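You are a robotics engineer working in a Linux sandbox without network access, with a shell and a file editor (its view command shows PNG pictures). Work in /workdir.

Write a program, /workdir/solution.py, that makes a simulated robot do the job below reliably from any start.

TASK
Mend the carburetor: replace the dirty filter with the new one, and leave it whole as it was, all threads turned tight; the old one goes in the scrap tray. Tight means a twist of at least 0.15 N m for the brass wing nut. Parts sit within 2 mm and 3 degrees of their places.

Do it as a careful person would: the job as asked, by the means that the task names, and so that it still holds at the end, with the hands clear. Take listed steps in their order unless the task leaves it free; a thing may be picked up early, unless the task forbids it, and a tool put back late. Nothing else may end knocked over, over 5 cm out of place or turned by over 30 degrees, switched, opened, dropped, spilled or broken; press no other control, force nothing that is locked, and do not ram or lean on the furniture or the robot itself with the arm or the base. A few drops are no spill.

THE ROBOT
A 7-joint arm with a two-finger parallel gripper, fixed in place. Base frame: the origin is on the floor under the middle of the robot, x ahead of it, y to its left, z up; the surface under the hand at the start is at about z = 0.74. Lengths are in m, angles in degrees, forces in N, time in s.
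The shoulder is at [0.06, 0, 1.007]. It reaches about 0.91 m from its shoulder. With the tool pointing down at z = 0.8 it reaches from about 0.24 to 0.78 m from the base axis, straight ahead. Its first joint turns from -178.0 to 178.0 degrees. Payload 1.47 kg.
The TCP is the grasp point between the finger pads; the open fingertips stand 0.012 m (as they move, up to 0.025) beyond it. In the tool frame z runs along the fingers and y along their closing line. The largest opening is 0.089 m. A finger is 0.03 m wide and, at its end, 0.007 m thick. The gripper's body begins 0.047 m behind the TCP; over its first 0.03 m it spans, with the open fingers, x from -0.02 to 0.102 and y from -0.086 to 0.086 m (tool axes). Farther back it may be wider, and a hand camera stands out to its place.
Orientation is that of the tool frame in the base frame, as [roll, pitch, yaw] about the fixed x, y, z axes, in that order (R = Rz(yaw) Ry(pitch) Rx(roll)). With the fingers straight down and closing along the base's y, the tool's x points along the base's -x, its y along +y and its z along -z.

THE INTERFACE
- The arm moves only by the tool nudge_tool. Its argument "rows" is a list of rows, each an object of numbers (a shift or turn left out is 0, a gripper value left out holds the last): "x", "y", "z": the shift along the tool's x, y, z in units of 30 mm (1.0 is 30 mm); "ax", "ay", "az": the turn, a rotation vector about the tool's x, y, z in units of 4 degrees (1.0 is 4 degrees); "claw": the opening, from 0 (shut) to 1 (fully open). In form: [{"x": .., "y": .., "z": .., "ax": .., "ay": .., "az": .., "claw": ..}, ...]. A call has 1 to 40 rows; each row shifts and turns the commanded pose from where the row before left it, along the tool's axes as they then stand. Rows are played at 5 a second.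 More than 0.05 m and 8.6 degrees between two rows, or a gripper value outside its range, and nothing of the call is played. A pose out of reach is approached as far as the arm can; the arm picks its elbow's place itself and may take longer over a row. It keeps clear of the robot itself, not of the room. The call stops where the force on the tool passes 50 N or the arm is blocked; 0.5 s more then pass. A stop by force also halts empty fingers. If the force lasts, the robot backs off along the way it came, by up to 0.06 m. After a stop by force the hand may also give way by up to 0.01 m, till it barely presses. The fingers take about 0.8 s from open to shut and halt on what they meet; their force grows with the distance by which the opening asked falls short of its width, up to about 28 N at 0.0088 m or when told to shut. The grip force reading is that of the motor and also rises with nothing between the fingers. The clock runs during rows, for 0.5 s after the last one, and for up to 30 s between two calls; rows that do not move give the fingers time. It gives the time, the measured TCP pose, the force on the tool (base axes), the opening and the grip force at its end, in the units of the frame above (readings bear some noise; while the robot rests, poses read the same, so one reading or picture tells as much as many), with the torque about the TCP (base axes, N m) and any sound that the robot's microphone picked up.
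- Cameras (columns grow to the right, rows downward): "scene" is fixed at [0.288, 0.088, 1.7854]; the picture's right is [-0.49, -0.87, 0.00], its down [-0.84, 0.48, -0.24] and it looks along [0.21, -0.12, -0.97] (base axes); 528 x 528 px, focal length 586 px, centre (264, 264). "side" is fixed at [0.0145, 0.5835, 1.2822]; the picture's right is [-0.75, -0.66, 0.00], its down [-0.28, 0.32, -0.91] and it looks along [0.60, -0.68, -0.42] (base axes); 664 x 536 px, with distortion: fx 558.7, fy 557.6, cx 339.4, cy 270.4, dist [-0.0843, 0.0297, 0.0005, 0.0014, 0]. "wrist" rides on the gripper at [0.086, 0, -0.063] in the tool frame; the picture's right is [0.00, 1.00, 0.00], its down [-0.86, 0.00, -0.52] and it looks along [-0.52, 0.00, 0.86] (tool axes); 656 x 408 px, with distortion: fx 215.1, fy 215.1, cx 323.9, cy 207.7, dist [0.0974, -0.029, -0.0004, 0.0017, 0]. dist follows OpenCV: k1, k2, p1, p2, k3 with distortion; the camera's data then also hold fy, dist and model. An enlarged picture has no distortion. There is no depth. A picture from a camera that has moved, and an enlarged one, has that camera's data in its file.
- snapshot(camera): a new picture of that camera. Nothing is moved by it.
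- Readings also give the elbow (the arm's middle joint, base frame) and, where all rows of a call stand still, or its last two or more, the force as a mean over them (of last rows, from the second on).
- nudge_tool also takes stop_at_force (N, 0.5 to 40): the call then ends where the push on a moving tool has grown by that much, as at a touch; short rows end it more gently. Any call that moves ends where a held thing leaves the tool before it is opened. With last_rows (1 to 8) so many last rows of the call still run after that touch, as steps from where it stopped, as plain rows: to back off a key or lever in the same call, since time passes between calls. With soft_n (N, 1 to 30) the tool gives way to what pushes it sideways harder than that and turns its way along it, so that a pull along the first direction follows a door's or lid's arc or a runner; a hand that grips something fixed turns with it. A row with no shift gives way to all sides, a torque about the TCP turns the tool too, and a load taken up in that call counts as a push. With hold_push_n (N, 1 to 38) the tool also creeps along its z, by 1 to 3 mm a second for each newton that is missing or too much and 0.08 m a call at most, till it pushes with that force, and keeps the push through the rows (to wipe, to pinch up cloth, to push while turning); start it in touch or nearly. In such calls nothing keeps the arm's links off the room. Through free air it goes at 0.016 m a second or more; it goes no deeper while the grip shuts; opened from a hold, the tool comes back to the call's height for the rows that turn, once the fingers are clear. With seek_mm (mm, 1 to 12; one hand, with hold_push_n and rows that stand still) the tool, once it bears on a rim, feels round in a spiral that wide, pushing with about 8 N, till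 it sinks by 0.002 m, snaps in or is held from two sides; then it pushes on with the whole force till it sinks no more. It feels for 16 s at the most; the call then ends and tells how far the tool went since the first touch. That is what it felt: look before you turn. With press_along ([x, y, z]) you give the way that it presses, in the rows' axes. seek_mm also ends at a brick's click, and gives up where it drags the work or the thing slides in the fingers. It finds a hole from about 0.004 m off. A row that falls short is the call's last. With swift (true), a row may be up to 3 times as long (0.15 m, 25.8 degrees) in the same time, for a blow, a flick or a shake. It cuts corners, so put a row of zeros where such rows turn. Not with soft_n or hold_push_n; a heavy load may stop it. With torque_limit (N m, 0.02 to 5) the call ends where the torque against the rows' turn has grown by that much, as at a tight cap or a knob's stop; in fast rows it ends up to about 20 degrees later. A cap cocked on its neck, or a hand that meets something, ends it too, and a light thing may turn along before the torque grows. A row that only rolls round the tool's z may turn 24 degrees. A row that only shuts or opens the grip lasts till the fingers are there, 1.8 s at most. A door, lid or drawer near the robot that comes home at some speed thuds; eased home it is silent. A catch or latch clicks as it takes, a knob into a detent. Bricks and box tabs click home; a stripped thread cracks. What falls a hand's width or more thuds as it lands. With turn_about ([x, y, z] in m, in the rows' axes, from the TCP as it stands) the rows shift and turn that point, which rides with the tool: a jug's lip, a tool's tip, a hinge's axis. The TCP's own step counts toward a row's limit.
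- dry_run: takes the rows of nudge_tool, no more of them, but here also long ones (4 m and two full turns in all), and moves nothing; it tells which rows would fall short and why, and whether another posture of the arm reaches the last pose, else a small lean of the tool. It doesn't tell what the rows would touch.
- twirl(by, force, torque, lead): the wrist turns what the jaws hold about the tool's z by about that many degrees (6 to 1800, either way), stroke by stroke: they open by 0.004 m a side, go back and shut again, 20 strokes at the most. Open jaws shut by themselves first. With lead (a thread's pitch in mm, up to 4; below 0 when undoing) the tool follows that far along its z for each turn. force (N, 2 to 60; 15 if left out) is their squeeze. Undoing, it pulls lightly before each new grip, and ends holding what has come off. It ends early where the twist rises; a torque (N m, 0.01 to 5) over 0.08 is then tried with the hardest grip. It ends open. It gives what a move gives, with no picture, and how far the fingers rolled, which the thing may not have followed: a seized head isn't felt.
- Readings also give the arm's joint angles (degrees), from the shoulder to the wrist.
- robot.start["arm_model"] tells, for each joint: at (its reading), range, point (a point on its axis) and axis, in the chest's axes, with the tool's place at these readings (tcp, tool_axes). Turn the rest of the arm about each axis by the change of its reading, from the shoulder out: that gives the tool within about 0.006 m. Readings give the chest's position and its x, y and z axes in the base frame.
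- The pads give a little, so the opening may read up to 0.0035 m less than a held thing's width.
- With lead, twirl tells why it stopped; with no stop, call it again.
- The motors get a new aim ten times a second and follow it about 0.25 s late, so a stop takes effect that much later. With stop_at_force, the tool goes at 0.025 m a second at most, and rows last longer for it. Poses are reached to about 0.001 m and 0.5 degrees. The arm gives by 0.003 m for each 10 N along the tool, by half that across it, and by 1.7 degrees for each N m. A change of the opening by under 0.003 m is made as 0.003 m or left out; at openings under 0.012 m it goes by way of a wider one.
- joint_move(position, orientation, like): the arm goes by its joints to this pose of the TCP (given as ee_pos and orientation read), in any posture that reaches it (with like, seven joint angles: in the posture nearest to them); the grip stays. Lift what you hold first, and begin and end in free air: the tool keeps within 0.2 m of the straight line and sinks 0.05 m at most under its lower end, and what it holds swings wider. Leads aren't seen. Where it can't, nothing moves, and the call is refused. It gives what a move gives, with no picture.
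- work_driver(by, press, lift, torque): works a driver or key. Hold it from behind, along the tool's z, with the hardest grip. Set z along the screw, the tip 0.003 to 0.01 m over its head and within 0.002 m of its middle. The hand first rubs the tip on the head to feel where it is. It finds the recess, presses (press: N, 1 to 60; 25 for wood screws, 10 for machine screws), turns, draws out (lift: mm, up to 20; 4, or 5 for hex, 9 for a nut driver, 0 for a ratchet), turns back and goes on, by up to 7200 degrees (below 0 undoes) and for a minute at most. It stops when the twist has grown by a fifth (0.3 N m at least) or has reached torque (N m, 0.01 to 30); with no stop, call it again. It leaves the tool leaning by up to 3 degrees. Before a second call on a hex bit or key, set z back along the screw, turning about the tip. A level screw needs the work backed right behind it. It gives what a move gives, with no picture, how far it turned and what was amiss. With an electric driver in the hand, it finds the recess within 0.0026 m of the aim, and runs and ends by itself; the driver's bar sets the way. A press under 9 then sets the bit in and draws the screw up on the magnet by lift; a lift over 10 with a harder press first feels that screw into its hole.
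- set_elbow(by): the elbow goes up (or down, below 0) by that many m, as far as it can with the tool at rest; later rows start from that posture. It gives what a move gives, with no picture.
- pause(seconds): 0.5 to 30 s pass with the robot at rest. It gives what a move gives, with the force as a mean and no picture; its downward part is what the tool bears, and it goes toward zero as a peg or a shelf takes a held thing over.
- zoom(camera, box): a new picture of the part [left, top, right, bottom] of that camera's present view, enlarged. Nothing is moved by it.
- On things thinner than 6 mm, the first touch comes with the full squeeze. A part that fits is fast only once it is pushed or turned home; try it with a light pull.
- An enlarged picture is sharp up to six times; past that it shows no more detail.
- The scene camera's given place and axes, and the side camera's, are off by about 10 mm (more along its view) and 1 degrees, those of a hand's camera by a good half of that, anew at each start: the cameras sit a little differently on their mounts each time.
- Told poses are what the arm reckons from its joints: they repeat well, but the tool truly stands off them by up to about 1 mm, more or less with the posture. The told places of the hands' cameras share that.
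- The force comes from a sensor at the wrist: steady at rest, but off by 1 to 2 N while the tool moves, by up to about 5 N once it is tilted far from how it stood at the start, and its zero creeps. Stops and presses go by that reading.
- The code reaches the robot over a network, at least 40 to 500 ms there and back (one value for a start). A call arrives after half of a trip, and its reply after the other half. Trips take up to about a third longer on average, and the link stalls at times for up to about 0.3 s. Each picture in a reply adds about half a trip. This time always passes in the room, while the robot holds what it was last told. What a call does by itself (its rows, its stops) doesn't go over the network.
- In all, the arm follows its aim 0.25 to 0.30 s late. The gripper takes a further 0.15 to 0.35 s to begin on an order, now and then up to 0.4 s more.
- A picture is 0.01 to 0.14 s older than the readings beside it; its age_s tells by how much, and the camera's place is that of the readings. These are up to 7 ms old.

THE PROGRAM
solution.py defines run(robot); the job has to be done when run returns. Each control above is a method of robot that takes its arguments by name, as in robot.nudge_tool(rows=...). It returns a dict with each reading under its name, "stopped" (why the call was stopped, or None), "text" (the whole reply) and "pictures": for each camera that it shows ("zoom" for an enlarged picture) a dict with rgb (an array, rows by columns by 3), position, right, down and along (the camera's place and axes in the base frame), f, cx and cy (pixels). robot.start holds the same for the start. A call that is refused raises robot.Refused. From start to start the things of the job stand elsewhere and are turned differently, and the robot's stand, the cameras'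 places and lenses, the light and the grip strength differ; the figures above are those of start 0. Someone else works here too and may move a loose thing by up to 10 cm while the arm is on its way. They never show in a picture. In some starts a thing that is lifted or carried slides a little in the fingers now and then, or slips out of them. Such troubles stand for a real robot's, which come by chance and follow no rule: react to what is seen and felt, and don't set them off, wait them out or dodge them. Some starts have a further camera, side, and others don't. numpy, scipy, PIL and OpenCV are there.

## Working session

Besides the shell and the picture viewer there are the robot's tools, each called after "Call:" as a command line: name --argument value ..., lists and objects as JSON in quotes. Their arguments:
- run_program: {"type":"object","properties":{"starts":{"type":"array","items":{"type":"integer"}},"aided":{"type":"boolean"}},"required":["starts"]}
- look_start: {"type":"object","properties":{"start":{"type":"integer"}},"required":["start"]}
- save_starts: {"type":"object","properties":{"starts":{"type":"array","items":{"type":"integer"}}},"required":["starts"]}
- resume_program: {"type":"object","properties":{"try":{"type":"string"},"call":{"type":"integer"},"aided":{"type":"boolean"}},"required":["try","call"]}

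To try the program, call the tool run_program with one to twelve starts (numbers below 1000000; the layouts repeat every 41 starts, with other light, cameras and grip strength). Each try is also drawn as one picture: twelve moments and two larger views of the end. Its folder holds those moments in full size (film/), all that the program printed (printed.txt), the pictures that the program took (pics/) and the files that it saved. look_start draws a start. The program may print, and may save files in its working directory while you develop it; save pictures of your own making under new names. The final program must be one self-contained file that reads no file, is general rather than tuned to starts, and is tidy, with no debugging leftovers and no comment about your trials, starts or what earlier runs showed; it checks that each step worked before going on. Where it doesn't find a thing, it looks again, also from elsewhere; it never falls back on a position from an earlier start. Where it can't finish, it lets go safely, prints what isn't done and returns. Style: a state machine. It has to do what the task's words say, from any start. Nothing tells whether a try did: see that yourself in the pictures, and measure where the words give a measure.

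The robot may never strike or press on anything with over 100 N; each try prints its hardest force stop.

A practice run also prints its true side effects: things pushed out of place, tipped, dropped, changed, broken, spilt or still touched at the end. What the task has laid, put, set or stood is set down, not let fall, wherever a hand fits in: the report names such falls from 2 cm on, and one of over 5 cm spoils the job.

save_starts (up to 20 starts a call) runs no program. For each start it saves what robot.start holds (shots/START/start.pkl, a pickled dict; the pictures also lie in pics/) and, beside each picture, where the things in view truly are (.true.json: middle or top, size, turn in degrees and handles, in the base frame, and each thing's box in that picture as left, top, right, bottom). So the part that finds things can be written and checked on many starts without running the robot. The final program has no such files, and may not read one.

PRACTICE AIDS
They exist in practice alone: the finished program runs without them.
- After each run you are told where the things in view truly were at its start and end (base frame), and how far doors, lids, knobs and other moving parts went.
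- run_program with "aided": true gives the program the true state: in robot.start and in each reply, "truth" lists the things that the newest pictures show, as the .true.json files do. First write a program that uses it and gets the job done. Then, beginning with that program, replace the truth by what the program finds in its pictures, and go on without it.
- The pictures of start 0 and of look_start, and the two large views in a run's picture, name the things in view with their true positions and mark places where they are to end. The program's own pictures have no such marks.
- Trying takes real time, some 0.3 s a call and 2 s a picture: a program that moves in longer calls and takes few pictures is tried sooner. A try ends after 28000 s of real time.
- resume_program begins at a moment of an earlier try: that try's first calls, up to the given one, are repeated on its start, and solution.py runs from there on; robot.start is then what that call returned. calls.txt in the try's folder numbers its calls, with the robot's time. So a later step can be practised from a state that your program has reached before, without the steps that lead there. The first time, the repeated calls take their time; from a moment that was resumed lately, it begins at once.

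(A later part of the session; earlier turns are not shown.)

```bash
cd /workdir && cat src/20_shapes.py src/25_hand.py src/35_bench.py
```

```text
# --------------------------------------------------------------------- parts

def circle(radius, height, count):
    return np.array([level(a) * radius + UP * height for a in np.linspace(0, 360, count, False)])


class Lathed:
    """A round part, given in millimetres about its own z axis.

    `rings` are its circular edges (radius, height), `solids` its body (inner radius,
    outer radius below, outer radius above, bottom, top), `face` a circle on its upper
    side that shows its `colour`, and `walls` are cylinders whose two contour lines
    count as edges (radius, bottom, top). `sides` are the different ways to lie flat.
    """

    def __init__(self, name, colour, face, rings, solids, walls=(), sides=(np.eye(3),)):
        self.name, self.colour, self.sides = name, colour, list(sides)
        self.face = circle(*face, 12) / 1000
        self.solids = np.array(solids) / 1000
        self.walls = np.array(walls).reshape(-1, 3) / 1000
        self.points = np.vstack([circle(r, z, int(40 + 1.1 * r)) for r, z in rings]) / 1000
        self.tangents = unit(np.cross(UP, self.points))
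        self.corners = np.vstack([circle(r, z, 18) for r, z in rings]) / 1000

    def contains(self, points):
        r, z = np.hypot(points[..., 0], points[..., 1]), points[..., 2]
        inside = np.zeros(r.shape, bool)
        for inner, below, above, bottom, top in self.solids:
            outer = below + (above - below) * (z - bottom) / (top - bottom)
            inside |= (z > bottom) & (z < top) & (r < outer - 1e-4) & (r > inner + 1e-4 * np.sign(inner))
        return inside

    def distance(self, points):
        """Roughly how far the points are from the body; below zero inside it."""
        r, z = np.hypot(points[..., 0], points[..., 1]), points[..., 2]
        return np.min([np.max([r - max(below, above), (inner or -1) - r, bottom - z, z - top], 0)
                       for inner, below, above, bottom, top in self.solids], 0)

    def edges(self, eye):
        """The edge points and their tangents that can be seen from `eye`."""
        points, tangents = [self.points], [self.tangents]
        for radius, bottom, top in self.walls:
            half = np.degrees(np.arccos(min(1, radius / max(np.hypot(*eye[:2]), 1e-9))))
            heights = np.linspace(bottom, top, 10)[1:-1, None]
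            for side in (-half, half):
                points.append(level(bearing(eye) + side) * radius + UP * heights)
                tangents.append(np.tile(UP, (len(heights), 1)))
        points, tangents = np.vstack(points), np.vstack(tangents)
        depths = np.geomspace(0.0004, 0.06, 22)[:, None]
        hidden = self.contains(points[:, None] + unit(eye - points)[:, None] * depths).any(1)
        return points[~hidden], tangents[~hidden]

    def resting(self, R, point):
        """The pose, turned by R, in which the part's lowest corner is level with `point`."""
        return Pose(point - UP * (self.corners @ R[2]).min(), R)


class WingNut(Lathed):
    """The nut stands on z = 0 with its wings along x."""

    WING = np.array([(5.6, 1.4), (10.1, 2.8), (16, 8.3), (16.8, 13.8),
                     (14.2, 17), (9.9, 16.4), (5.6, 9)]) / 1000
    HALF_THICKNESS = 0.0014
    MIDDLE = UP * 0.007

    def __init__(self):
        super().__init__("wing nut", "brass", (5, 9), [(6.2, 9), (3.75, 9), (6.4, 0.2), (3.75, 0)],
                         [(3.2, 6.5, 6.5, 0, 9)], [(6.5, 0, 9)])
        points, tangents = [self.points], [self.tangents]
        self.lumps = [np.vstack([circle(0.0065, z, 18) for z in (0, 0.009)])]
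        for side in (-1, 1):
            faces = [np.array([(side * x, y, z) for x, z in self.WING])
                     for y in (-self.HALF_THICKNESS, self.HALF_THICKNESS)]
            self.lumps.append(np.vstack(faces))
            lines = [pair for face in faces for pair in zip(face, face[1:])]
            for a, b in lines + list(zip(*faces))[1:-1]:
                along = np.linspace(a, b, int(np.linalg.norm(b - a) / 0.0009) + 2)[1:-1]
                points.append(along)
                tangents.append(np.tile(unit(b - a), (len(along), 1)))
        self.points, self.tangents = np.vstack(points), np.vstack(tangents)
        self.corners = np.vstack(self.lumps)

    def contains(self, points):
        inside = np.abs(points[..., 1]) < self.HALF_THICKNESS - 1e-4
        x, z = np.abs(points[..., 0]), points[..., 2]
        for a, b in zip(self.WING, np.roll(self.WING, -1, 0)):
            way = unit(b - a)
            inside &= way[0] * (z - a[1]) - way[1] * (x - a[0]) > 1e-4
        return inside | super().contains(points)

    def distance(self, points):
        return np.linalg.norm(points - self.MIDDLE, axis=-1) - 0.02


# The origin of the cover and of the carburetor is the middle of the fitted cover's flat
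# top; a filter's is the middle of its upper face.
COVER_RINGS = [(72.65, 0), (74.85, -2.5), (74.85, -7), (24, 0), (21, 2.5), (21, 11.9), (20, 13)]
COVER_SOLIDS = [(72.3, 75, 75, -7, -2.5), (0, 75, 75, -3, -2.5), (0, 75, 72.6, -2.5, 0),
                (0, 24, 21, 0, 2.5), (0, 21, 21, 2.5, 12), (0, 21, 20, 12, 13)]
FILTER_RINGS = [(68.8, 0), (70, -1.3), (70, -4), (51.7, 0), (51, -4), (51, -45), (70, -45)]
FILTER_SOLIDS = [(51.7, 70, 68.8, -1.3, 0), (51, 70, 70, -4, -1.3), (52, 68, 68, -41, -4),
                 (51, 70, 70, -45, -41)]

NUT = WingNut()
COVER = Lathed("cover", "grey", (50, 0), COVER_RINGS + [(3.5, 13), (72.3, -7), (72.3, -3), (3.5, -3)],
               COVER_SOLIDS, sides=[np.eye(3), OVER])
DIRTY = Lathed("dirty filter", "black", (60, 0), FILTER_RINGS, FILTER_SOLIDS)
NEW = Lathed("new filter", "orange", (60, 0), FILTER_RINGS, FILTER_SOLIDS)
CLEANER = Lathed("air cleaner", "grey", (50, 0), COVER_RINGS + [(6.2, 22), (3.75, 22), (2, 21.1)],
                 COVER_SOLIDS + [(3.2, 6.5, 6.5, 13, 22)])
CARBURETOR = Lathed("carburetor", "grey", (50, -48), [(75, -43)],
                    [(0, 3, 3, -48, 21), (0, 75, 75, -55, -43), (0, 55, 55, -135, -55),
                     (0, 75, 75, -143, -133)])

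COVER_ABOVE_BENCH = 0.143
FILTER_SEAT, NUT_SEAT, STUD_TOP = -0.003, 0.013, 0.021
TRAY_HALF, TRAY_RIM, TRAY_FLOOR = 0.095, 0.03, 0.004
CARD_HEIGHT = 0.28
PITCH = 0.001


# ---------------------------------------------------------------------- hand

FULL_OPENING = 0.089
SHOULDER = np.array([0.06, 0, 1.007])
ARM_LENGTH, WRIST_LENGTH, WRIST_OFFSET = 0.642, 0.247, 0.076


def hand_down(point, heading):
    """The tool pointing down, with its camera side towards `heading`."""
    return Pose(point, np.column_stack([level(heading), level(heading - 90), -UP]))


def tip_reach(width):
    """How far the fingertips stand beyond the TCP at this opening."""
    return float(np.interp(width, [0, 0.012, 0.02, 0.04, 0.06, 0.075, 0.089],
                           [0.0241, 0.025, 0.025, 0.0239, 0.0208, 0.017, 0.012]))


def finger_boxes(width):
    """Both fingers as boxes (low corner, high corner) in the tool frame."""
    tip, gap = tip_reach(width), width / 2
    boxes = []
    for side in (-1, 1):
        for inner, outer, half, back, front in ((gap, gap + 0.008, 0.011, tip - 0.008, tip),
                                                (gap, gap + 0.008, 0.015, tip - 0.02, tip - 0.008),
                                                (gap, gap + 0.016, 0.015, tip - 0.05, tip - 0.02),
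                                                (gap - 0.002, gap + 0.04, 0.02, -0.05, tip - 0.05)):
            ys = sorted((side * inner, side * outer))
            boxes.append((np.array([-half, ys[0], back]), np.array([half, ys[1], front])))
    return boxes


def box_points(boxes, spacing):
    return np.vstack([np.stack(np.meshgrid(*[np.linspace(a, b, int((b - a) / spacing) + 2)
                                             for a, b in zip(low, high)]), -1).reshape(-1, 3)
                      for low, high in boxes])


@lru_cache(maxsize=None)
def hand_points(width):
    """Points that fill the fingers, and points that fill the body, the camera and the wrist."""
    half = 0.042 + width / 2
    body = box_points([((-0.02, -half, -0.077), (0.02, half, -0.047)),
                       ((0.02, -0.025, -0.11), (0.102, 0.025, -0.047))], 0.025)
    wrist = [circle(0.045 if z > -0.17 else 0.065, z, 12) for z in np.arange(-0.08, -0.31, -0.04)]
    return box_points(finger_boxes(width), 0.02), np.vstack([body, *wrist])


def backed(tool, distance):
    return tool.shifted(-distance * tool.axis)


def lean_of(tool):
    return 180 - tool.tilt


def plumbed(tool):
    return Pose(tool.p, swing(tool.axis, -UP) @ tool.R)


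def azimuth(point):
    return bearing(point - SHOULDER)


def wrist_angle(tool):
    """About where the last joint stands for this pose."""
    return wrap(azimuth(tool.p) - bearing(plumbed(tool).R[:, 0]))


def in_reach(tool):
    away = backed(tool, WRIST_LENGTH).p - SHOULDER
    along = away @ tool.axis
    across = np.linalg.norm(away - along * tool.axis) - WRIST_OFFSET
    return 0.2 < np.hypot(along, across) < ARM_LENGTH


def within_reach(tool):
    """The pose, drawn towards the robot as far as the arm needs."""
    for _ in range(60):
        if in_reach(tool):
            break
        tool = tool.shifted(-0.005 * level(azimuth(tool.p)))
    return tool


# A makeshift grip shifts the part and only serves to put it down in a better place;
# `rough` then says about where the part comes to sit in the tool frame.
Grip = namedtuple("Grip", "tool opening width cost rough", defaults=[None])


def pinch(tip, closing, approach, width):
    """The tool pose whose fingertips, shut to `width`, stand at `tip`."""
    return Pose(tip - approach * tip_reach(width),
                np.column_stack([np.cross(closing, approach), closing, approach]))


def ring_grips(part, pose):
    """Ways to take the cover by its hub or a filter by its wall."""
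    for heading in range(0, 360, 15):
        for lean in (0, -20, 20, -40, 40):
            way, cost = level(heading), abs(lean) / 20
            approach = turn(way, lean) @ -UP
            if part is COVER:
                tip = UP * (0.0025 + 0.011 * abs(np.sin(np.radians(lean))))
                yield Grip(pose @ pinch(tip, way, approach, 0.042), 0.062, 0.042, cost)
            else:
                for closing in (way, -way):
                    tool = pinch(way * 0.0605 - UP * 0.025, closing, approach, 0.0195)
                    yield Grip(pose @ tool, 0.044, 0.0195, cost)


def rim_grips(part, pose):
    """Ways to take a part that is overturned or on edge by its rim, as one takes a plate."""
    radius, middle, thickness, depth = (0.075, -0.0035, 0.007, 0.016) if part is COVER else (0.07, -0.0225, 0.045, 0.02)
    floor = pose.apply(part.corners)[:, 2].min()
    for heading, side, skew, play in product(range(0, 360, 15), (-1, 1), (0, -20, 20, -35, 35), (0.02, 0.0067)):
        way, slant = level(heading), np.radians(abs(skew))
        rim, R = way * radius + UP * middle, turn(np.cross(UP, way), skew)
        opening = thickness * np.cos(slant) + depth * np.tan(slant) + play
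        tip = rim - way * depth / 2 / np.cos(slant) - R @ way * depth / 2 * (1 - np.tan(slant) ** 2)
        tool = pose @ pinch(tip, side * R @ UP, -R @ way, opening)
        lift = max(0, floor + 0.001 - tool.apply(hand_points(round(opening, 3))[0])[:, 2].min())
        if lift < 0.0055:
            flush = pinch(rim - way * depth, side * UP, -way, thickness).inverse()
            yield Grip(tool.shifted(UP * lift), opening, None, 4 + abs(skew) / 10 - 50 * play, flush)


def nut_grips(pose):
    """Ways to take the nut across its hub or from wing tip to wing tip and, failing those, just anyhow."""
    floor = pose.apply(NUT.corners)[:, 2].min()

    def above_floor(point, closing, lean, gap, width):
        approach = turn(closing, lean) @ -UP
        lowest = floor + gap + 0.011 * abs(np.sin(np.radians(lean)))
        return pinch(point + approach * (lowest - point[2]) / approach[2], closing, approach, width)

    for across, height, gap, width, extra in ((1, 0.004, 0.0015, 0.0127, 0), (0, 0.015, 0.0003, 0.032, 1.5)):
        if abs(pose.R[2, across]) > 0.5 or (across and pose.tilt > 135):
            continue
        for side in (-1, 1):
            for lean in (0, -15, 15, -30, 30, -45, 45):
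                tool = above_floor(pose.apply(UP * height), side * unit(flat(pose.R[:, across])), lean, gap, width)
                camera_rises = tool.R[:, 0] @ pose.axis > 0
                beyond = max(0, angle_between(-tool.axis, pose.axis) - (80 if camera_rises else 35))
                beyond *= pose.tilt < 135
                yield Grip(tool, width + 0.018, width, extra + abs(lean) / 15 + beyond / 12)
    middle = pose.apply(NUT.MIDDLE)
    for closing in map(level, range(0, 360, 15)):
        span = np.ptp(pose.apply(NUT.corners) @ closing)
        for lean in (0, -15, 15, -25, 25, -45, -60):
            tool = above_floor(middle, closing, lean, 0.0005, span)
            rough = tool.inverse() @ Pose(at_height(middle, floor))
            yield Grip(tool, span + 0.012, None, 7 + abs(lean) / 30 + 40 * span, rough)


# --------------------------------------------------------------------- bench

class Bench:
    """What stands where. `seat` is the fitted cover's pose, `parts` the last known poses."""

    CELL, SPAN = 0.004, 0.7

    def __init__(self, seat):
        self.seat = seat
        self.height = seat.p[2] - COVER_ABOVE_BENCH
        self.parts = {COVER: seat, DIRTY: seat.shifted(UP * FILTER_SEAT), NUT: seat.shifted(UP * NUT_SEAT)}
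        self.tray = None
        cells = grid(self.SPAN, self.CELL) + at_height(seat.p, self.height)
        self.cells = cells.reshape(int(np.sqrt(len(cells))), -1, 3)
        self.room = np.zeros(self.cells.shape[:2], np.float32)
        self.card = np.ones(self.cells.shape[:2], np.float32)

    def plan(self, view, colour, above=0.0):
        """Where the colour shows, as a map of the plane that lies `above` the bench."""
        points = self.cells + UP * above
        return view.sample(view.mask(colour), view.project(points)) * view.shows(points)

    def lookup(self, chart, points):
        index = np.round((points - self.cells[0, 0])[..., :2] / self.CELL).astype(int)
        index = np.clip(index, 0, len(chart) - 1)
        return chart[index[..., 1], index[..., 0]]

    def chart(self, view):
        """Map the bare bench, and the instruction card that leans back behind the job."""
        def depth(mask):
            return cv2.distanceTransform(mask.astype(np.uint8), cv2.DIST_L2, 5) * self.CELL

        bare = (self.plan(view, "bench") > 0.5).astype(np.uint8)
        self.room = depth(cv2.morphologyEx(bare, cv2.MORPH_CLOSE, np.ones((3, 3))))
        rays = self.cells - view.camera.p
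        at_cover = view.camera.p + rays * (self.seat.p[2] - view.camera.p[2]) / rays[..., 2:]
        white = ((self.plan(view, "white") > 0.5) & (self.off_axis(at_cover) > 0.085)
                 & (self.off_axis(self.cells) < 0.55)).astype(np.uint8)
        white = cv2.morphologyEx(white, cv2.MORPH_OPEN, np.ones((3, 3)))
        card = np.zeros_like(white)
        for outline in cv2.findContours(white, cv2.RETR_EXTERNAL, cv2.CHAIN_APPROX_SIMPLE)[0]:
            if cv2.contourArea(outline) * self.CELL ** 2 > 0.012:
                cv2.fillConvexPoly(card, cv2.convexHull(outline), 1)
        self.card = np.minimum(depth(1 - card), 1) - depth(card)

    def find_tray(self, view):
        """Fit a square to the tray's blue; true if there is one. What is hidden counts as neither."""
        blue, bare = self.plan(view, "blue", TRAY_RIM), self.plan(view, "bench", TRAY_RIM)
        around = grid(1.7 * TRAY_HALF, self.CELL)
        best, tray = 0.15, None
        for yaw in range(0, 90, 2):
            outward = np.abs(around @ turn(UP, yaw)).max(1).reshape(int(np.sqrt(len(around))), -1) - TRAY_HALF
            inside = np.clip(0.5 - outward / self.CELL, 0, 1)
            border = (outward < 0.025) - inside
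            score = (cv2.filter2D(blue - bare, -1, inside) - cv2.filter2D(blue, -1, 2 * border)) / inside.sum()
            if self.tray:
                score -= 0.1 * np.linalg.norm(self.cells - self.tray.p, axis=-1)
                score -= 0.0003 * abs(wrap(yaw - bearing(self.tray.R[:, 0]), 90))
            if score.max() > best:
                best, tray = score.max(), Pose(self.cells.reshape(-1, 3)[score.argmax()], turn(UP, yaw))
        self.tray = tray or self.tray
        return tray is not None

    def off_axis(self, points):
        return np.linalg.norm(flat(points - self.seat.p), axis=-1)

    def in_bounds(self, points):
        """Whether the points are near the job, where no wall or card is in the hand's way."""
        return (self.off_axis(points) < 0.43) & (self.lookup(self.card, points) > -0.005)

    def outside_tray(self, points):
        """How far the points lie outside the tray's rim, seen from above."""
        if self.tray is None:
            return np.ones(np.shape(points)[:-1])
        return np.abs(self.tray.inverse().apply(points)[..., :2]).max(-1) - TRAY_HALF

    def floor(self, points):
        return self.height + TRAY_FLOOR * (self.outside_tray(points) < 0)

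    def distance(self, points, skip=None):
        """Roughly how far each point is from the things on the bench, leaving one part out."""
        rise = points[..., 2] - self.height
        gaps = [CARBURETOR.distance(points - self.seat.p),
                np.maximum(np.abs(self.outside_tray(points) + 0.003) - 0.003, rise - TRAY_RIM),
                np.maximum(self.lookup(self.card, points) + 0.3 * rise, rise - CARD_HEIGHT)]
        gaps += [part.distance(pose.inverse().apply(points))
                 for part, pose in self.parts.items() if part is not skip]
        return np.min(gaps, 0)

    def clearance(self, tool, width, skip=None):
        """The least gap round the hand; its fingers may come close to the floor and to `skip`."""
        fingers, body = (tool.apply(points) for points in hand_points(round(width, 3)))
        return min(self.distance(fingers, skip).min() + 0.005, self.distance(body).min(),
                   body[:, 2].min() - self.height)

    def hit(self, eye, ray, skip):
        """Where a ray first meets a thing or the floor."""
        points = eye + ray * np.arange(0.03, 1.2, 0.001)[:, None]
        met = (self.distance(points, skip) < 0) | (points[:, 2] < self.floor(points))
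        return points[met.argmax() if met.any() else -1]

    def supported(self, nut, eye):
        """One picture leaves the nut's distance vague: slide it along the ray to the stud or floor."""
        points = nut.p + unit(nut.apply(NUT.MIDDLE) - eye) * np.arange(-0.008, 0.008, 0.0002)[:, None]
        rise = points[:, 2] - self.seat.p[2]
        on_stud = self.off_axis(points) + (rise < NUT_SEAT - 0.002) + (rise > STUD_TOP + 0.002) + (nut.tilt > 12)
        on_floor = np.abs(points[:, 2] + (NUT.corners @ nut.R[2]).min() - self.floor(points))
        for misfit in (on_stud, on_floor):
            if misfit.min() < 0.002:
                return Pose(points[misfit.argmin()], nut.R)
        return nut

    def propped(self, part, eye):
        """Poses in which the part leans against the carburetor, in good view from `eye`."""
        poses, ground = [], at_height(self.seat.p, self.height)
        for R in [turn([0, 1, 0], tilt) @ side for tilt in range(34, 91, 7) for side in part.sides]:
            pose = part.resting(R, ground)
            middle = pose.apply(np.linspace(part.corners, part.corners * [-1, -1, 1], 15).reshape(-1, 3))
            away = next(d for d in np.arange(0.06, 0.3, 0.003)
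                        if CARBURETOR.distance(middle + [d, 0, 0] - self.seat.p).min() > 0)
            pose = Pose(ground).inverse() @ pose.shifted([away, 0, 0])
            poses += [Pose(ground, turn(UP, angle)) @ pose for angle in range(0, 360, 10)]
        return [pose for pose in poses if not pose.edge_on(eye) and flat(pose.p - ground) @ (eye - pose.p) > 0]

    def spots(self, part):
        """Free places to put a part, best first: roomy, and not far from the carburetor."""
        cells = self.cells[::5, ::5].reshape(-1, 3)
        room = np.minimum(self.lookup(self.room, cells), self.outside_tray(cells))
        for other, pose in self.parts.items():
            if other is not part:
                room = np.minimum(room, np.linalg.norm(flat(cells - pose.p), axis=1) - 0.075)
        room -= np.abs(part.corners[:, 0]).max()
        span = np.linalg.norm(flat(cells - SHOULDER), axis=1)
        usable = (room > 0.01) & (self.off_axis(cells) > (0.22 if part is NUT else 0.175)) & (span > 0.28) & (span < 0.62)
        merit = np.minimum(room, 0.09 if part is NUT else 0.04) - 0.4 * self.off_axis(cells)
        return cells[usable][np.argsort(-merit[usable])]

    def rule_out(self, spot):
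        self.room = np.minimum(self.room, np.linalg.norm(flat(self.cells - spot), axis=-1) - 0.05)

    def inside_carburetor(self, pose):
        return self.off_axis(pose.p) < 0.06 and pose.p[2] < self.seat.p[2] - 0.014

    def stands_free(self, part):
        """Whether the part stands upright on the bare bench."""
        corners = self.parts[part].apply(part.corners)
        return (self.parts[part].tilt < (10 if part is NUT else 4) and corners[:, 2].min() < self.height + 0.006
                and self.outside_tray(corners).min() > -0.004 and self.off_axis(corners).min() > 0.075)

    def lies_in_tray(self, part):
        corners = self.parts[part].apply(part.corners)
        return (self.parts[part].tilt < 4 and corners[:, 2].min() < self.height + TRAY_FLOOR + 0.006
                and self.outside_tray(corners).max() < 0.004)

    def nut_on_stud(self):
        middle = self.parts[NUT].apply(NUT.MIDDLE)
        return self.off_axis(middle) < 0.004 and middle[2] > self.seat.p[2] + NUT_SEAT

    def sits(self, part, height, play, sideways=0.0022, tilt=2):
        """Whether the part is on the carburetor's axis, within `play` of `height` above the seat."""
        pose = self.parts[part]
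        return (self.off_axis(pose.p) < sideways and pose.tilt < tilt
                and abs(pose.p[2] - self.seat.p[2] - height) < play)
```

```bash
cd /workdir && cat src/30_view.py debug.py hookdrop.py hookres.py fl.sh ed.py dev.py
```

```text
# -------------------------------------------------------------------- vision

SURE = 0.38  # share of a part's edges that a picture has to show


class View:
    """One picture and its camera.

    `mount` corrects the camera's told place, `fingers` are boxes that hide things and
    `tint` is the bench's hue, against which colours are judged.
    """

    def __init__(self, picture, mount=None, fingers=(), tint=0.0):
        self.rgb = picture["rgb"]
        u, _, vt = np.linalg.svd(np.array([picture[k] for k in ("right", "down", "along")]).T)
        self.told = Pose(picture["position"], u @ vt)
        self.camera = self.told @ (mount or Pose())
        self.focal = np.array([picture["f"], picture.get("fy", picture["f"])])
        self.centre = np.array([picture["cx"], picture["cy"]]) - 0.5
        self.dist = picture.get("dist")
        self.size = np.array(self.rgb.shape[1::-1])
        self.fingers, self.tint = fingers, tint
        self._slopes = None

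    def reduced(self, factor):
        if factor <= 1:
            return self
        small = copy.copy(self)
        small.size = np.round(self.size / factor).astype(int)
        small.rgb = cv2.resize(self.rgb, tuple(small.size.tolist()), interpolation=cv2.INTER_AREA)
        scale = small.size / self.size
        small.focal, small.centre = self.focal * scale, (self.centre + 0.5) * scale - 0.5
        small._slopes = None
        return small

    def project(self, points, camera=None):
        camera = camera or self.camera
        local = (np.asarray(points) - camera.p) @ camera.R
        xy = local[..., :2] / np.maximum(local[..., 2:], 1e-3)
        if self.dist is not None:
            k1, k2, p1, p2, _ = self.dist
            x, y = xy[..., 0], xy[..., 1]
            r2 = np.minimum(x * x + y * y, 3.5)
            gain = 1 + k1 * r2 + k2 * r2 * r2
            xy = np.stack([x * gain + 2 * p1 * x * y + p2 * (r2 + 2 * x * x),
                           y * gain + 2 * p2 * x * y + p1 * (r2 + 2 * y * y)], -1)
        return xy * self.focal + self.centre

    def ray(self, pixel):
        """The direction in which a pixel of an enlarged picture looks."""
        return unit(self.camera.R @ np.append((pixel - self.centre) / self.focal, 1))

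    def pixel_size(self, point):
        return float((np.asarray(point) - self.camera.p) @ self.camera.axis / self.focal[0])

    def shows(self, points, margin=3):
        """Which points lie in the frame and are not behind a finger."""
        uv = self.project(points)
        seen = np.all((uv > margin) & (uv < self.size - margin), -1)
        for pose, low, high in self.fingers:
            eye, ends = pose.inverse().apply(self.camera.p), pose.inverse().apply(points)
            ray = ends - eye + 1e-12
            a, b = (low - eye) / ray, (high - eye) / ray
            enter, leave = np.minimum(a, b).max(-1), np.maximum(a, b).min(-1)
            seen &= ~((enter < leave) & (enter < 1) & (leave > 0))
        return seen

    def hue(self):
        """Per pixel, how much redder and how much yellower it is than the bench."""
        levels = np.log(cv2.GaussianBlur(self.rgb.astype(np.float32), (0, 0), 1.0) + 8)
        return levels[..., :2] - levels[..., 1:] - self.tint

    def mask(self, colour):
        red, yellow = np.moveaxis(self.hue(), -1, 0)
        warmth, brightness = red + yellow, self.rgb.mean(-1)
        grey = (warmth > -1.0) & (warmth < -0.16)
        return {"bench": (warmth > -0.16) & (warmth < 0.45) & (np.abs(red - yellow) < 0.25),
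                "grey": grey,
                "white": grey & (brightness > 120),
                "black": (warmth > -1.0) & (warmth < 0.3) & (brightness < np.where(grey, 150, 70)),
                "blue": warmth < -0.9,
                "orange": (red > 0.3) & (red > yellow - 0.3),
                "brass": (yellow > 0.15) & (yellow > 1.3 * red + 0.1)}[colour].astype(np.float32)

    @staticmethod
    def sample(image, uv):
        places = uv.astype(np.float32)
        return np.concatenate([cv2.remap(image, part[..., 0], part[..., 1], cv2.INTER_LINEAR)
                               for part in np.array_split(places, len(places) // 30000 + 1)])

    def edge_strength(self, uv, normals):
        """From 0 to 1: how clearly an edge runs across `normals` at the pixels `uv`."""
        if self._slopes is None:
            image = cv2.GaussianBlur(np.log(self.rgb.astype(np.float32) + 25), (0, 0), 1.0)
            self._slopes = [cv2.Sobel(image, -1, dx, 1 - dx, scale=0.125) for dx in (1, 0)]
        gx, gy = (self.sample(slope, uv) for slope in self._slopes)
        nx, ny = normals[..., :1], normals[..., 1:]
        across = np.linalg.norm(gx * nx + gy * ny, axis=-1)
        along = np.linalg.norm(gx * ny - gy * nx, axis=-1)
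        strength = np.maximum(across - 2 * along, 0)
        return strength / (strength + 0.025)


def model_edges(shape, pose, view):
    """The shape's visible edge points in its own frame, with pixels and normals."""
    points, tangents = shape.edges(pose.inverse().apply(view.camera.p))
    seen = view.shows(pose.apply(points))
    points, tangents = points[seen], tangents[seen]
    uv = view.project(pose.apply(points))
    run = unit(view.project(pose.apply(points + 1e-4 * tangents)) - uv)
    return points, uv, run[:, ::-1] * [1, -1]


def match_edges(view, uv, normals, spread):
    """For each model pixel, the offset to the likeliest edge and its weight."""
    steps = np.arange(-np.ceil(3 * spread) - 1, np.ceil(3 * spread) + 2)
    lines = uv[:, None] + steps[:, None] * normals[:, None]
    profile = view.edge_strength(lines, normals[:, None])
    left, mid, right = profile[:, :-2], profile[:, 1:-1], profile[:, 2:]
    peak = (mid >= left) & (mid > right)
    offset = steps[1:-1] + 0.5 * (left - right) / np.minimum(left - 2 * mid + right, -1e-6) * peak
    weight = peak * mid * np.exp(-0.5 * (offset / spread) ** 2)
    best = np.arange(len(uv)), weight.argmax(1)
    return offset[best], weight[best]


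def fit(shape, pose, views, sway, spread=0.0015, mount_sway=None):
    """Pull the shape's edges onto those in the views.

    `sway` holds how far each of the pose's six coordinates may plausibly be off
    (0 fixes it). With `mount_sway` the camera's mount is fitted too. Returns the
    pose and the share of the model's edges that the pictures support.
    """
    sway = np.concatenate([sway, np.zeros(6) if mount_sway is None else mount_sway])
    free = np.flatnonzero(sway)
    cameras = [view.camera for view in views]
    state, support = np.zeros(12), 0.0

    def placed(x, camera):
        return pose.twisted(x[:6]), camera @ Pose().twisted(x[6:])

    for step in range(14):
        rows, errors, weights = [], [], []
        for view, camera in zip(views, cameras):
            now, view.camera = placed(state, camera)
            points, uv, normals = model_edges(shape, now, view)
            if len(points) < 10:
                continue
            pixels = max(1.0, spread * 0.75 ** step / view.pixel_size(now.p))
            offset, weight = match_edges(view, uv, normals, pixels)
            slopes = []
            for i in free:
                moved, eye = placed(state + 1e-5 * np.eye(12)[i], camera)
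                slopes.append(((view.project(moved.apply(points), eye) - uv) * normals).sum(1))
            rows.append(np.array(slopes).T / 1e-5 / pixels)
            errors.append(offset / pixels)
            weights.append(weight)
        if not rows:
            return pose, 0.0
        J, error, weight = np.vstack(rows), np.concatenate(errors), np.concatenate(weights)
        prior = 4 / sway[free] ** 2
        state[free] += np.linalg.solve(J.T * weight @ J + np.diag(prior),
                                       J.T @ (weight * error) - prior * state[free])
        support = float(weight.mean())
    for view, camera in zip(views, cameras):
        view.camera = placed(state, camera)[1]
    return pose.twisted(state[:6]), support


def grid(reach, step):
    ticks = np.arange(-np.ceil(reach / step), np.ceil(reach / step) + 1) * step
    return np.stack([*np.meshgrid(ticks, ticks), np.zeros((len(ticks),) * 2)], -1).reshape(-1, 3)


def search(shape, guesses, view, reach, step, sway, allowed=None, keep=3):
    """The best fit among the guesses, each shifted level by up to `reach`, and its support."""
    if not guesses:
        return None, 0.0
    coarse = view.reduced(step / 1.3 / view.pixel_size(guesses[0].p))
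    colour = coarse.mask(shape.colour)
    shifts = grid(reach, step)
    leads = []
    for guess in guesses:
        likely = shifts if allowed is None else shifts[allowed(guess.p + shifts)]
        if len(likely) > 1000:
            share = coarse.sample(colour, coarse.project(guess.apply(shape.face) + likely[:, None]))
            likely = likely[share.mean(1) > 0.5]
        points, tangents = shape.edges(guess.inverse().apply(view.camera.p))
        picked = np.flatnonzero(view.shows(guess.apply(points)) | (reach > 0.05))
        if not len(likely) or len(picked) < 20:
            continue
        picked = picked[np.linspace(0, len(picked) - 1, 130).astype(int)]
        points = guess.apply(points[picked]) + likely[:, None]
        uv = coarse.project(points)
        run = unit(coarse.project(points + 1e-4 * tangents[picked] @ guess.R.T) - uv)
        scores = coarse.edge_strength(uv, run[..., ::-1] * [1, -1]).mean(1)
        for _ in range(keep if reach > 0.05 else 1):
            best = scores.argmax()
            leads.append((scores[best], guess.shifted(likely[best])))
            scores[np.linalg.norm(likely - likely[best], axis=1) < 0.03] = 0
    leads.sort(key=lambda lead: -lead[0])
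    fits = [fit(shape, pose, [view], sway, step) for _, pose in leads[:keep]]
    return max(fits, key=lambda found: found[1], default=(None, 0.0))


def shows_colour(shape, pose, view):
    """The shiny cover, standing steeply, takes the colour of what it mirrors."""
    if shape is COVER and pose.steep:
        return True
    face = pose.apply(shape.face)
    face = face[view.shows(face)]
    return len(face) > 3 and view.sample(view.mask(shape.colour), view.project(face[None])).mean() > 0.3


def brass_spots(view, distance):
    """The patches of brass, with any glare on them, that could be the nut at this distance: (centre, mask) each."""
    pixel = distance / view.focal[0]
    size = max(1, int(0.0012 / pixel))
    mask = view.mask("brass").astype(np.uint8)
    light = view.rgb[..., :2].mean(-1)
    _, labels, stats, _ = cv2.connectedComponentsWithStats((light > max(180, 0.85 * light.max())).astype(np.uint8))
    for label in np.flatnonzero((stats[:, 4] * pixel ** 2 < 2e-4) & (stats[:, 4] * pixel ** 2 > 5e-6)):
        glare = (labels == label).astype(np.uint8)
        halo = cv2.dilate(glare, np.ones((7, 7)))
        if mask[halo > glare].mean() > 0.35:
            mask |= cv2.dilate(glare, np.ones((3, 3)))
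    mask = cv2.morphologyEx(mask, cv2.MORPH_OPEN, np.ones((size, size)))
    joined = cv2.dilate(mask, np.ones((3 * size, 3 * size)))
    count, labels, stats, _ = cv2.connectedComponentsWithStats(joined)
    spots = []
    for label in range(1, count):
        if stats[label, 2:4].max() * pixel < 0.07 and stats[label, 4] * pixel ** 2 > 4e-5:
            patch = (labels == label) & (mask > 0)
            if patch.sum() * pixel ** 2 > 3e-5:
                spots.append((np.argwhere(patch).mean(0)[::-1], patch))
    return spots


def silhouette(pose, view):
    canvas = np.zeros(view.size[::-1], np.uint8)
    for lump in NUT.lumps:
        outline = np.round(view.project(pose.apply(lump)) * 8).astype(np.int32)
        cv2.fillConvexPoly(canvas, cv2.convexHull(outline), 1, shift=3)
    return canvas


def overlap(pose, view, patch):
    """How well the nut's outline in this pose covers the patch, from 0 to 1."""
    drawn = silhouette(pose, view)
    common = float(patch[drawn > 0].sum())
    return common / (float(drawn.sum()) + float(patch.sum()) - common)


def nut_poses(view, centre, patch, floor):
    """Ways to lie on height `floor` whose outlines match the patch."""
    small = view.reduced(0.0006 / view.pixel_size(at_height(view.camera.p, floor)))
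    wanted = cv2.resize(patch.astype(np.float32), tuple(small.size.tolist()), interpolation=cv2.INTER_AREA)

    def lying(R, pixel):
        ray, height = view.ray(pixel), NUT.resting(R, UP * floor).apply(NUT.MIDDLE)[2]
        return Pose(view.camera.p + ray * (height - view.camera.p[2]) / ray[2] - R @ NUT.MIDDLE, R)

    def rated(R):
        drawn = np.argwhere(silhouette(lying(R, centre), small))
        off = (drawn.mean(0)[::-1] + 0.5) * view.size / small.size - 0.5 - centre if len(drawn) else 0
        pose = lying(R, centre - off)
        return overlap(pose, small, wanted), pose

    def improved(entry):
        for angle in (8, 4, 2):
            turns = [turn(axis, sign * angle) for axis in np.eye(3) for sign in (-1, 1)]
            for _ in range(2):
                entry = max([entry] + [rated(R @ entry[1].R) for R in turns], key=lambda e: e[0])
        return entry[1]

    def ranked(ups, step):
        return sorted((rated(turn(UP, yaw) @ swing(up, UP + 1e-6)) for up in ups for yaw in range(0, 360, step)),
                      key=lambda entry: -entry[0])

    stable = [ranked([up], 4)[0][1] for up in (UP, -UP, level(74), level(106))]
    leaning = ranked([turn(level(a), tilt)[:, 2] for tilt in range(25, 156, 26) for a in range(0, 180, 20)], 15)
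    return stable, [improved(entry) for entry in leaning[:6]]


def calibrate(views, rough):
    """The camera's mount and the cleaner's pose, from pictures of it taken all round."""
    sightings = []
    for view in views:
        guesses = [rough.shifted(UP * dz) for dz in np.arange(-0.015, 0.016, 0.005)]
        pose, support = search(CLEANER, guesses, view, 0.028, 0.002, [0.01] * 3 + [0] * 3)
        if support > 0.3:
            sightings.append((view, pose.p))
    if len(sightings) < len(views) - 1:
        raise Setback("the air cleaner does not show in the close pictures")
    height = np.median([point[2] for _, point in sightings])

    def misfit(x):
        errors = [x[2:5] / 0.008, x[5:] / 0.015]
        for view, point in sightings:
            wanted = (view.told @ Pose().twisted(x[2:])).inverse().apply(at_height(x, height))
            seen = view.camera.inverse().apply(point)
            errors += [(wanted[:2] * seen[2] / wanted[2] - seen[:2]) / 0.0002, (wanted - seen)[2:] / 0.001]
        return np.concatenate(errors)

    x = least_squares(misfit, np.append(rough.p[:2], np.zeros(6)), loss="soft_l1").x
    for view in views:
        view.camera = view.told @ Pose().twisted(x[2:])
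    pose = Pose(at_height(x, height))
    for spread in (0.0012, 0.0006):
        pose, support = fit(CLEANER, pose, views, [0.003, 0.003, 0, 0, 0, 0], spread, [0.003] * 3 + [0.01] * 3)
    if support < SURE:
        raise Setback("the pictures of the air cleaner do not agree")
    return views[0].told.inverse() @ views[0].camera, pose


# ---- development hooks (not part of the final program)
import pickle, time as _time, traceback
np.set_printoptions(precision=1,suppress=True,linewidth=200)
_LOG=open('log.txt','w'); _T={'truth':None,'t':0,'n':0,'calls':0}
def log(*a): print('%3d %4.0f'%(_T['calls'],_T['t']),*a,file=_LOG,flush=True)
_NAMES={'wing nut':('brass wing nut',0.0085),'cover':('air cleaner cover',0.003),'air cleaner':('air cleaner cover',0.003),'dirty filter':('dirty filter',-0.0225),'new filter':('new filter',-0.0225)}
def _err(part,pose):
    if pose is None: return 'None'
    s='%s tilt %.1f yaw %.0f'%(pose.p*1000,pose.tilt,bearing(pose.R[:,0]))
    for o in _T['truth'] or []:
        if o['name']==_NAMES[part.name][0]: s+=' | err %s ttilt %s'%((pose.apply(UP*_NAMES[part.name][1])-o['centre'])*1000,o['tilt'])
    return s
class _Robot:
    def __init__(s,r): s.r=r; s.Refused=r.Refused; s.start=r.start
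    def __getattr__(s,k):
        f=getattr(s.r,k)
        def g(**kw):
            q=f(**kw); _T['calls']+=1; _T['t']=q.get('t',_T['t'])
            if k in('zoom','snapshot'): _T['truth']=q.get('truth')
            _T['q']=q
            if 'heard' in q: log('   heard',q['heard'])
            if q.get('stopped'): log('   stop',q['stopped'][15:50],np.array(q['ee_pos'])*1000,'F',q['contact_force'],'T',q['wrist_torque'][2])
            return q
        return g
_search=search
def search(shape,guesses,view,reach,step,sway,allowed=None,keep=3):
    t=_time.time(); r=_search(shape,guesses,view,reach,step,sway,allowed,keep)
    if shape is NUT and reach<0.002: return r
    if shape is not CLEANER or r[1]<0.45: log('  search',shape.name,len(guesses),reach,'sup %.2f'%r[1],_err(shape,r[0]),'(%.1fs)'%(_time.time()-t))
    return r
def _wrap(cls,name,fmt=None):
    f=getattr(cls,name)
    def g(self,*a,**k):
        if fmt is None: log(name.upper() if cls is Job else ' '+name,*[getattr(x,'name','') for x in a])
        try: r=f(self,*a,**k)
        except Setback as e:
            if cls is Job and name in Job.STEPS: log('!! SETBACK',e)
            raise
        if fmt: log(' '+name,fmt(self,a,r))
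        return r
    setattr(cls,name,g)
for _n in Job.STEPS: _wrap(Job,_n)
for _n in ('pick','hunt','park','recover'): _wrap(Handler,_n)
_wrap(Handler,'hover_over',lambda s,a,r:'tool %s head %.0f lean %.0f open %.0f cost %.1f rough %s'%(r.tool.p*1000,bearing(r.tool.R[:,0]),lean_of(r.tool),r.opening*1000,r.cost,bool(r.rough)))
_wrap(Handler,'lower',lambda s,a,r:'%s head %.0f slack %d -> %.1f mm F %s'%(a[0]*1000,a[1],a[2],r*1000,s.arm.force))
_wrap(Handler,'measure_grip',lambda s,a,r:'%s lean %.1f w %.1f'%(s.grip.p*1000,lean_of(s.grip),s.arm.width*1000))
_overlap=overlap
def overlap(pose,view,patch):
    r=_overlap(pose,view,patch)
    return r
_wrap(Handler,'sight_nut',lambda s,a,r:_err(NUT,r))
_wrap(Arm,'jump',lambda s,a,r:'%s off %.1f'%(s.joints,np.linalg.norm(s.pose.p-a[0].p)*1000))
_wrap(Bench,'find_tray',lambda s,a,r:'%s %s'%(r,s.tray and (s.tray.p*1000,round(bearing(s.tray.R[:,0])))))
_look=Arm.look
def _l(self,*a):
    v=_look(self,*a); _T['n']+=1
    pickle.dump(dict(v=v.__dict__|{'told':(v.told.p,v.told.R),'camera':(v.camera.p,v.camera.R),'fingers':None},pos=self.pose.p,R=self.pose.R,w=self.width,truth=_T['truth']),open('v%03d.pkl'%_T['calls'],'wb'))
    return v
Arm.look=_l
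_run=run
def run(robot):
    j=Job(_Robot(robot))
    try: j.run()
    except Exception: log(traceback.format_exc()); print(traceback.format_exc()[-600:])
    if j.bench: log('seat',j.bench.seat.p*1000,'mount',j.arm.mount.p*1000,'twist',j.twist)
_follow=Arm.follow
def _f(self,poses,**o):
    try: return _follow(self,poses,**o)
    except Setback as e:
        if 'reach' in str(e): log('  SHORT aim',poses[-1].p*1000,'head %.0f lean %.0f'%(bearing(poses[-1].R[:,0]),lean_of(poses[-1])),'at',self.pose.p*1000,'head %.0f'%bearing(self.pose.R[:,0]),_T['q']['text'][:900])
        raise
Arm.follow=_f
_JL=open('joints.txt','w')
_note=Arm.note
def _n2(self,r,still=False):
    _note(self,r,still); print(_T['calls'],np.array(r['ee_pos'])*1000,'head %.0f'%bearing(self.pose.R[:,0]),np.array(r['joint angles']),np.array(r['elbow'])*1000,file=_JL,flush=True)
Arm.note=_n2

_D={'job':None,'rng':None,'plan':{}}
_ji=Job.__init__
def _ji2(self,robot):
    _ji(self,robot); _D['job']=self
    rng=_D['rng']=np.random.default_rng(int(abs(sum(robot.start['ee_pos'])*1e4+robot.start['pictures']['scene']['position'][0]*1e5)))
    for key in (('wing nut',0),('wing nut',1),('cover',0),('cover',1),('dirty filter',0),('new filter',1)):
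        if rng.random()<0.6: _D['plan'][key]=rng.uniform(0.003,0.15)
    log('plan',_D['plan'])
Job.__init__=_ji2
_f1=Arm.follow
def _f2(self,poses,**o):
    j=_D['job']; h=j and j.hands
    if h and h.held and not o:
        back=int(j.visits['fit_filter']>0); key=(h.held.name,back)
        if key in _D['plan']:
            d=_D['plan'][key]; way=[self.aim]+poses
            offs=[j.bench.off_axis((p@h.grip).p) for p in way]
            for k in range(len(poses)):
                if (offs[k]-d)*(offs[k+1]-d)<0:
                    t=(d-offs[k])/(offs[k+1]-offs[k])
                    _f1(self,poses[:k]+[Pose(way[k].p+t*(way[k+1].p-way[k].p),way[k+1].R)])
                    del _D['plan'][key]
                    log('FORCED DROP',key,'%.0f mm'%(d*1000)); print('forced drop',key,'%.0f mm'%(d*1000))
                    self.open(self.width+0.012); self.open(0)
                    raise Setback('dropped')
    return _f1(self,poses,**o)
Arm.follow=_f2

import re as _re, json as _json, glob as _glob
def _restore(robot):
    c=_json.load(open('/workdir/resume.json')); r='/workdir/runs/'+c['run']; L=open(r+'/log.txt').read()
    j=Job(_Robot(robot)); arm=j.arm
    n=int(_re.search(r'(\d+) +\d+ +find_tray',L)[1]); d=pickle.load(open(r+'/v%03d.pkl'%n,'rb'))
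    v=View.__new__(View); v.__dict__.update(d['v']); v.told=Pose(*v.told); v.camera=Pose(*v.camera); v._slopes=None
    v.fingers=[(Pose(d['pos'],d['R']),a,b) for a,b in finger_boxes(d['w'])]
    arm.mount,arm.tint=v.told.inverse()@v.camera,v.tint
    seat=np.array(_re.search(r'seat \[(.*?)\]',L)[1].split(),float)/1000
    j.bench=b=Bench(Pose(seat)); j.hands=Handler(arm,b); b.chart(v); b.find_tray(v)
    n=max(int(f[-7:-4]) for f in _glob.glob(r+'/v*.pkl') if int(f[-7:-4])<=c['call'])
    b.parts={}
    for m in sorted(int(f[-7:-4]) for f in _glob.glob(r+'/v*.pkl') if int(f[-7:-4])<=c['call']):
        for o in pickle.load(open(r+'/v%03d.pkl'%m,'rb'))['truth'] or []:
            for part in (NUT,COVER,DIRTY,NEW):
                if o['name']==_NAMES[part.name][0]: b.parts[part]=Pose(np.array(o['centre'])-UP*_NAMES[part.name][1],turn(UP,o['yaw']+90))
    for part in (NUT,COVER,DIRTY,NEW):
        if part.name==c.get('lost'): b.parts.pop(part,None)
    if c['state'] not in ('unscrew','park_nut','park_cover','scrap_dirty'): j.set_down.add(DIRTY); j.visits['fit_filter']=1
    return j,c
def run(robot):
    j,c=_restore(robot)
    try:
        if 'code' in c: exec(c['code'],globals(),dict(j=j,arm=j.arm,b=j.bench,h=j.hands))
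        if c['state']:
            j.find_carburetor=lambda: c['state']
            if 'until' in c: setattr(j,c['until'],lambda: None)
            j.run()
    except Exception: log(traceback.format_exc()); print(traceback.format_exc()[-600:])
    log('seat',j.bench.seat.p*1000)
#!/bin/sh
# fl.sh run pattern lines
grep -A${3:-20} "$2" runs/$1/log.txt | grep -v "recover\|jump\|SETBACK dropped\|^--" | sed 's/  */ /g; s/the force on the tool changed b./F/' | cut -c1-140
def sub(f,a,b,n=1):
    s=open(f).read(); assert s.count(a)>=1,(f,a); open(f,'w').write(s.replace(a,b) if n==0 else s.replace(a,b,n))
G='src/10_geometry.py'; S='src/20_shapes.py'; HD='src/25_hand.py'; V='src/30_view.py'; B='src/35_bench.py'; A='src/40_arm.py'; H='src/45_handler.py'; J='src/50_job.py'
import glob,pickle,sys,time
for f in sorted(glob.glob('/workdir/src/[0-4]*.py')): exec(compile(open(f).read(),f,'exec'))
np.set_printoptions(precision=2,suppress=True,linewidth=200)
def load(f): return pickle.load(open(f,'rb'))
def tru(d,name):
    for o in d['truth'] or []:
        if o['name']==name: return o
def overlay(shape,pose,view,img=None,s=2,col=(0,255,0)):
    img=cv2.resize(view.rgb,None,fx=s,fy=s,interpolation=cv2.INTER_CUBIC) if img is None else img
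    _,uv,_=model_edges(shape,pose,view)
    for u in uv: cv2.circle(img,tuple(np.round((u+0.5)*s-0.5).astype(int)),1,col,-1)
    return img
def sheet(imgs,cols,out='view/m.png'):
    H=max(i.shape[0] for i in imgs);W=max(i.shape[1] for i in imgs)
    m=np.zeros((H*((len(imgs)+cols-1)//cols),W*cols,3),np.uint8)
    for k,i in enumerate(imgs): m[k//cols*H:k//cols*H+i.shape[0],k%cols*W:k%cols*W+i.shape[1]]=i
    cv2.imwrite(out,m[...,::-1])
def mountstr(m): return '%s mm %s deg'%(m.p*1000,np.degrees(Rotation.from_matrix(m.R).as_rotvec()))
M=pickle.load(open('/workdir/mounts.pkl','rb'))
def getview(f):
    d=load(f); m=M[f.rsplit('/',1)[0]]; tool=Pose(d['pos'],d['R'])
    return View(d['p'],Pose(*m[:2]),[(tool,a,b) for a,b in finger_boxes(d['w'])]),d,tool
def koff(f):
    r=f.rsplit('/',1)[0]; c=tru(load(sorted(glob.glob(r+'/*_cal.pkl'))[0]),'air cleaner cover')['centre']
    return flat(M[r][2]-c)
def rv(f):
    """a view saved by debug.py"""
    d=load(f); v=View.__new__(View); v.__dict__.update(d['v']); v.told=Pose(*v.told); v.camera=Pose(*v.camera); tool=Pose(d['pos'],d['R'])
    v.fingers=[(tool,a,b) for a,b in finger_boxes(d['w'])]; v._slopes=None
    return v,d,tool
def truenut(d):
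    o=tru(d,'brass wing nut'); return o
```

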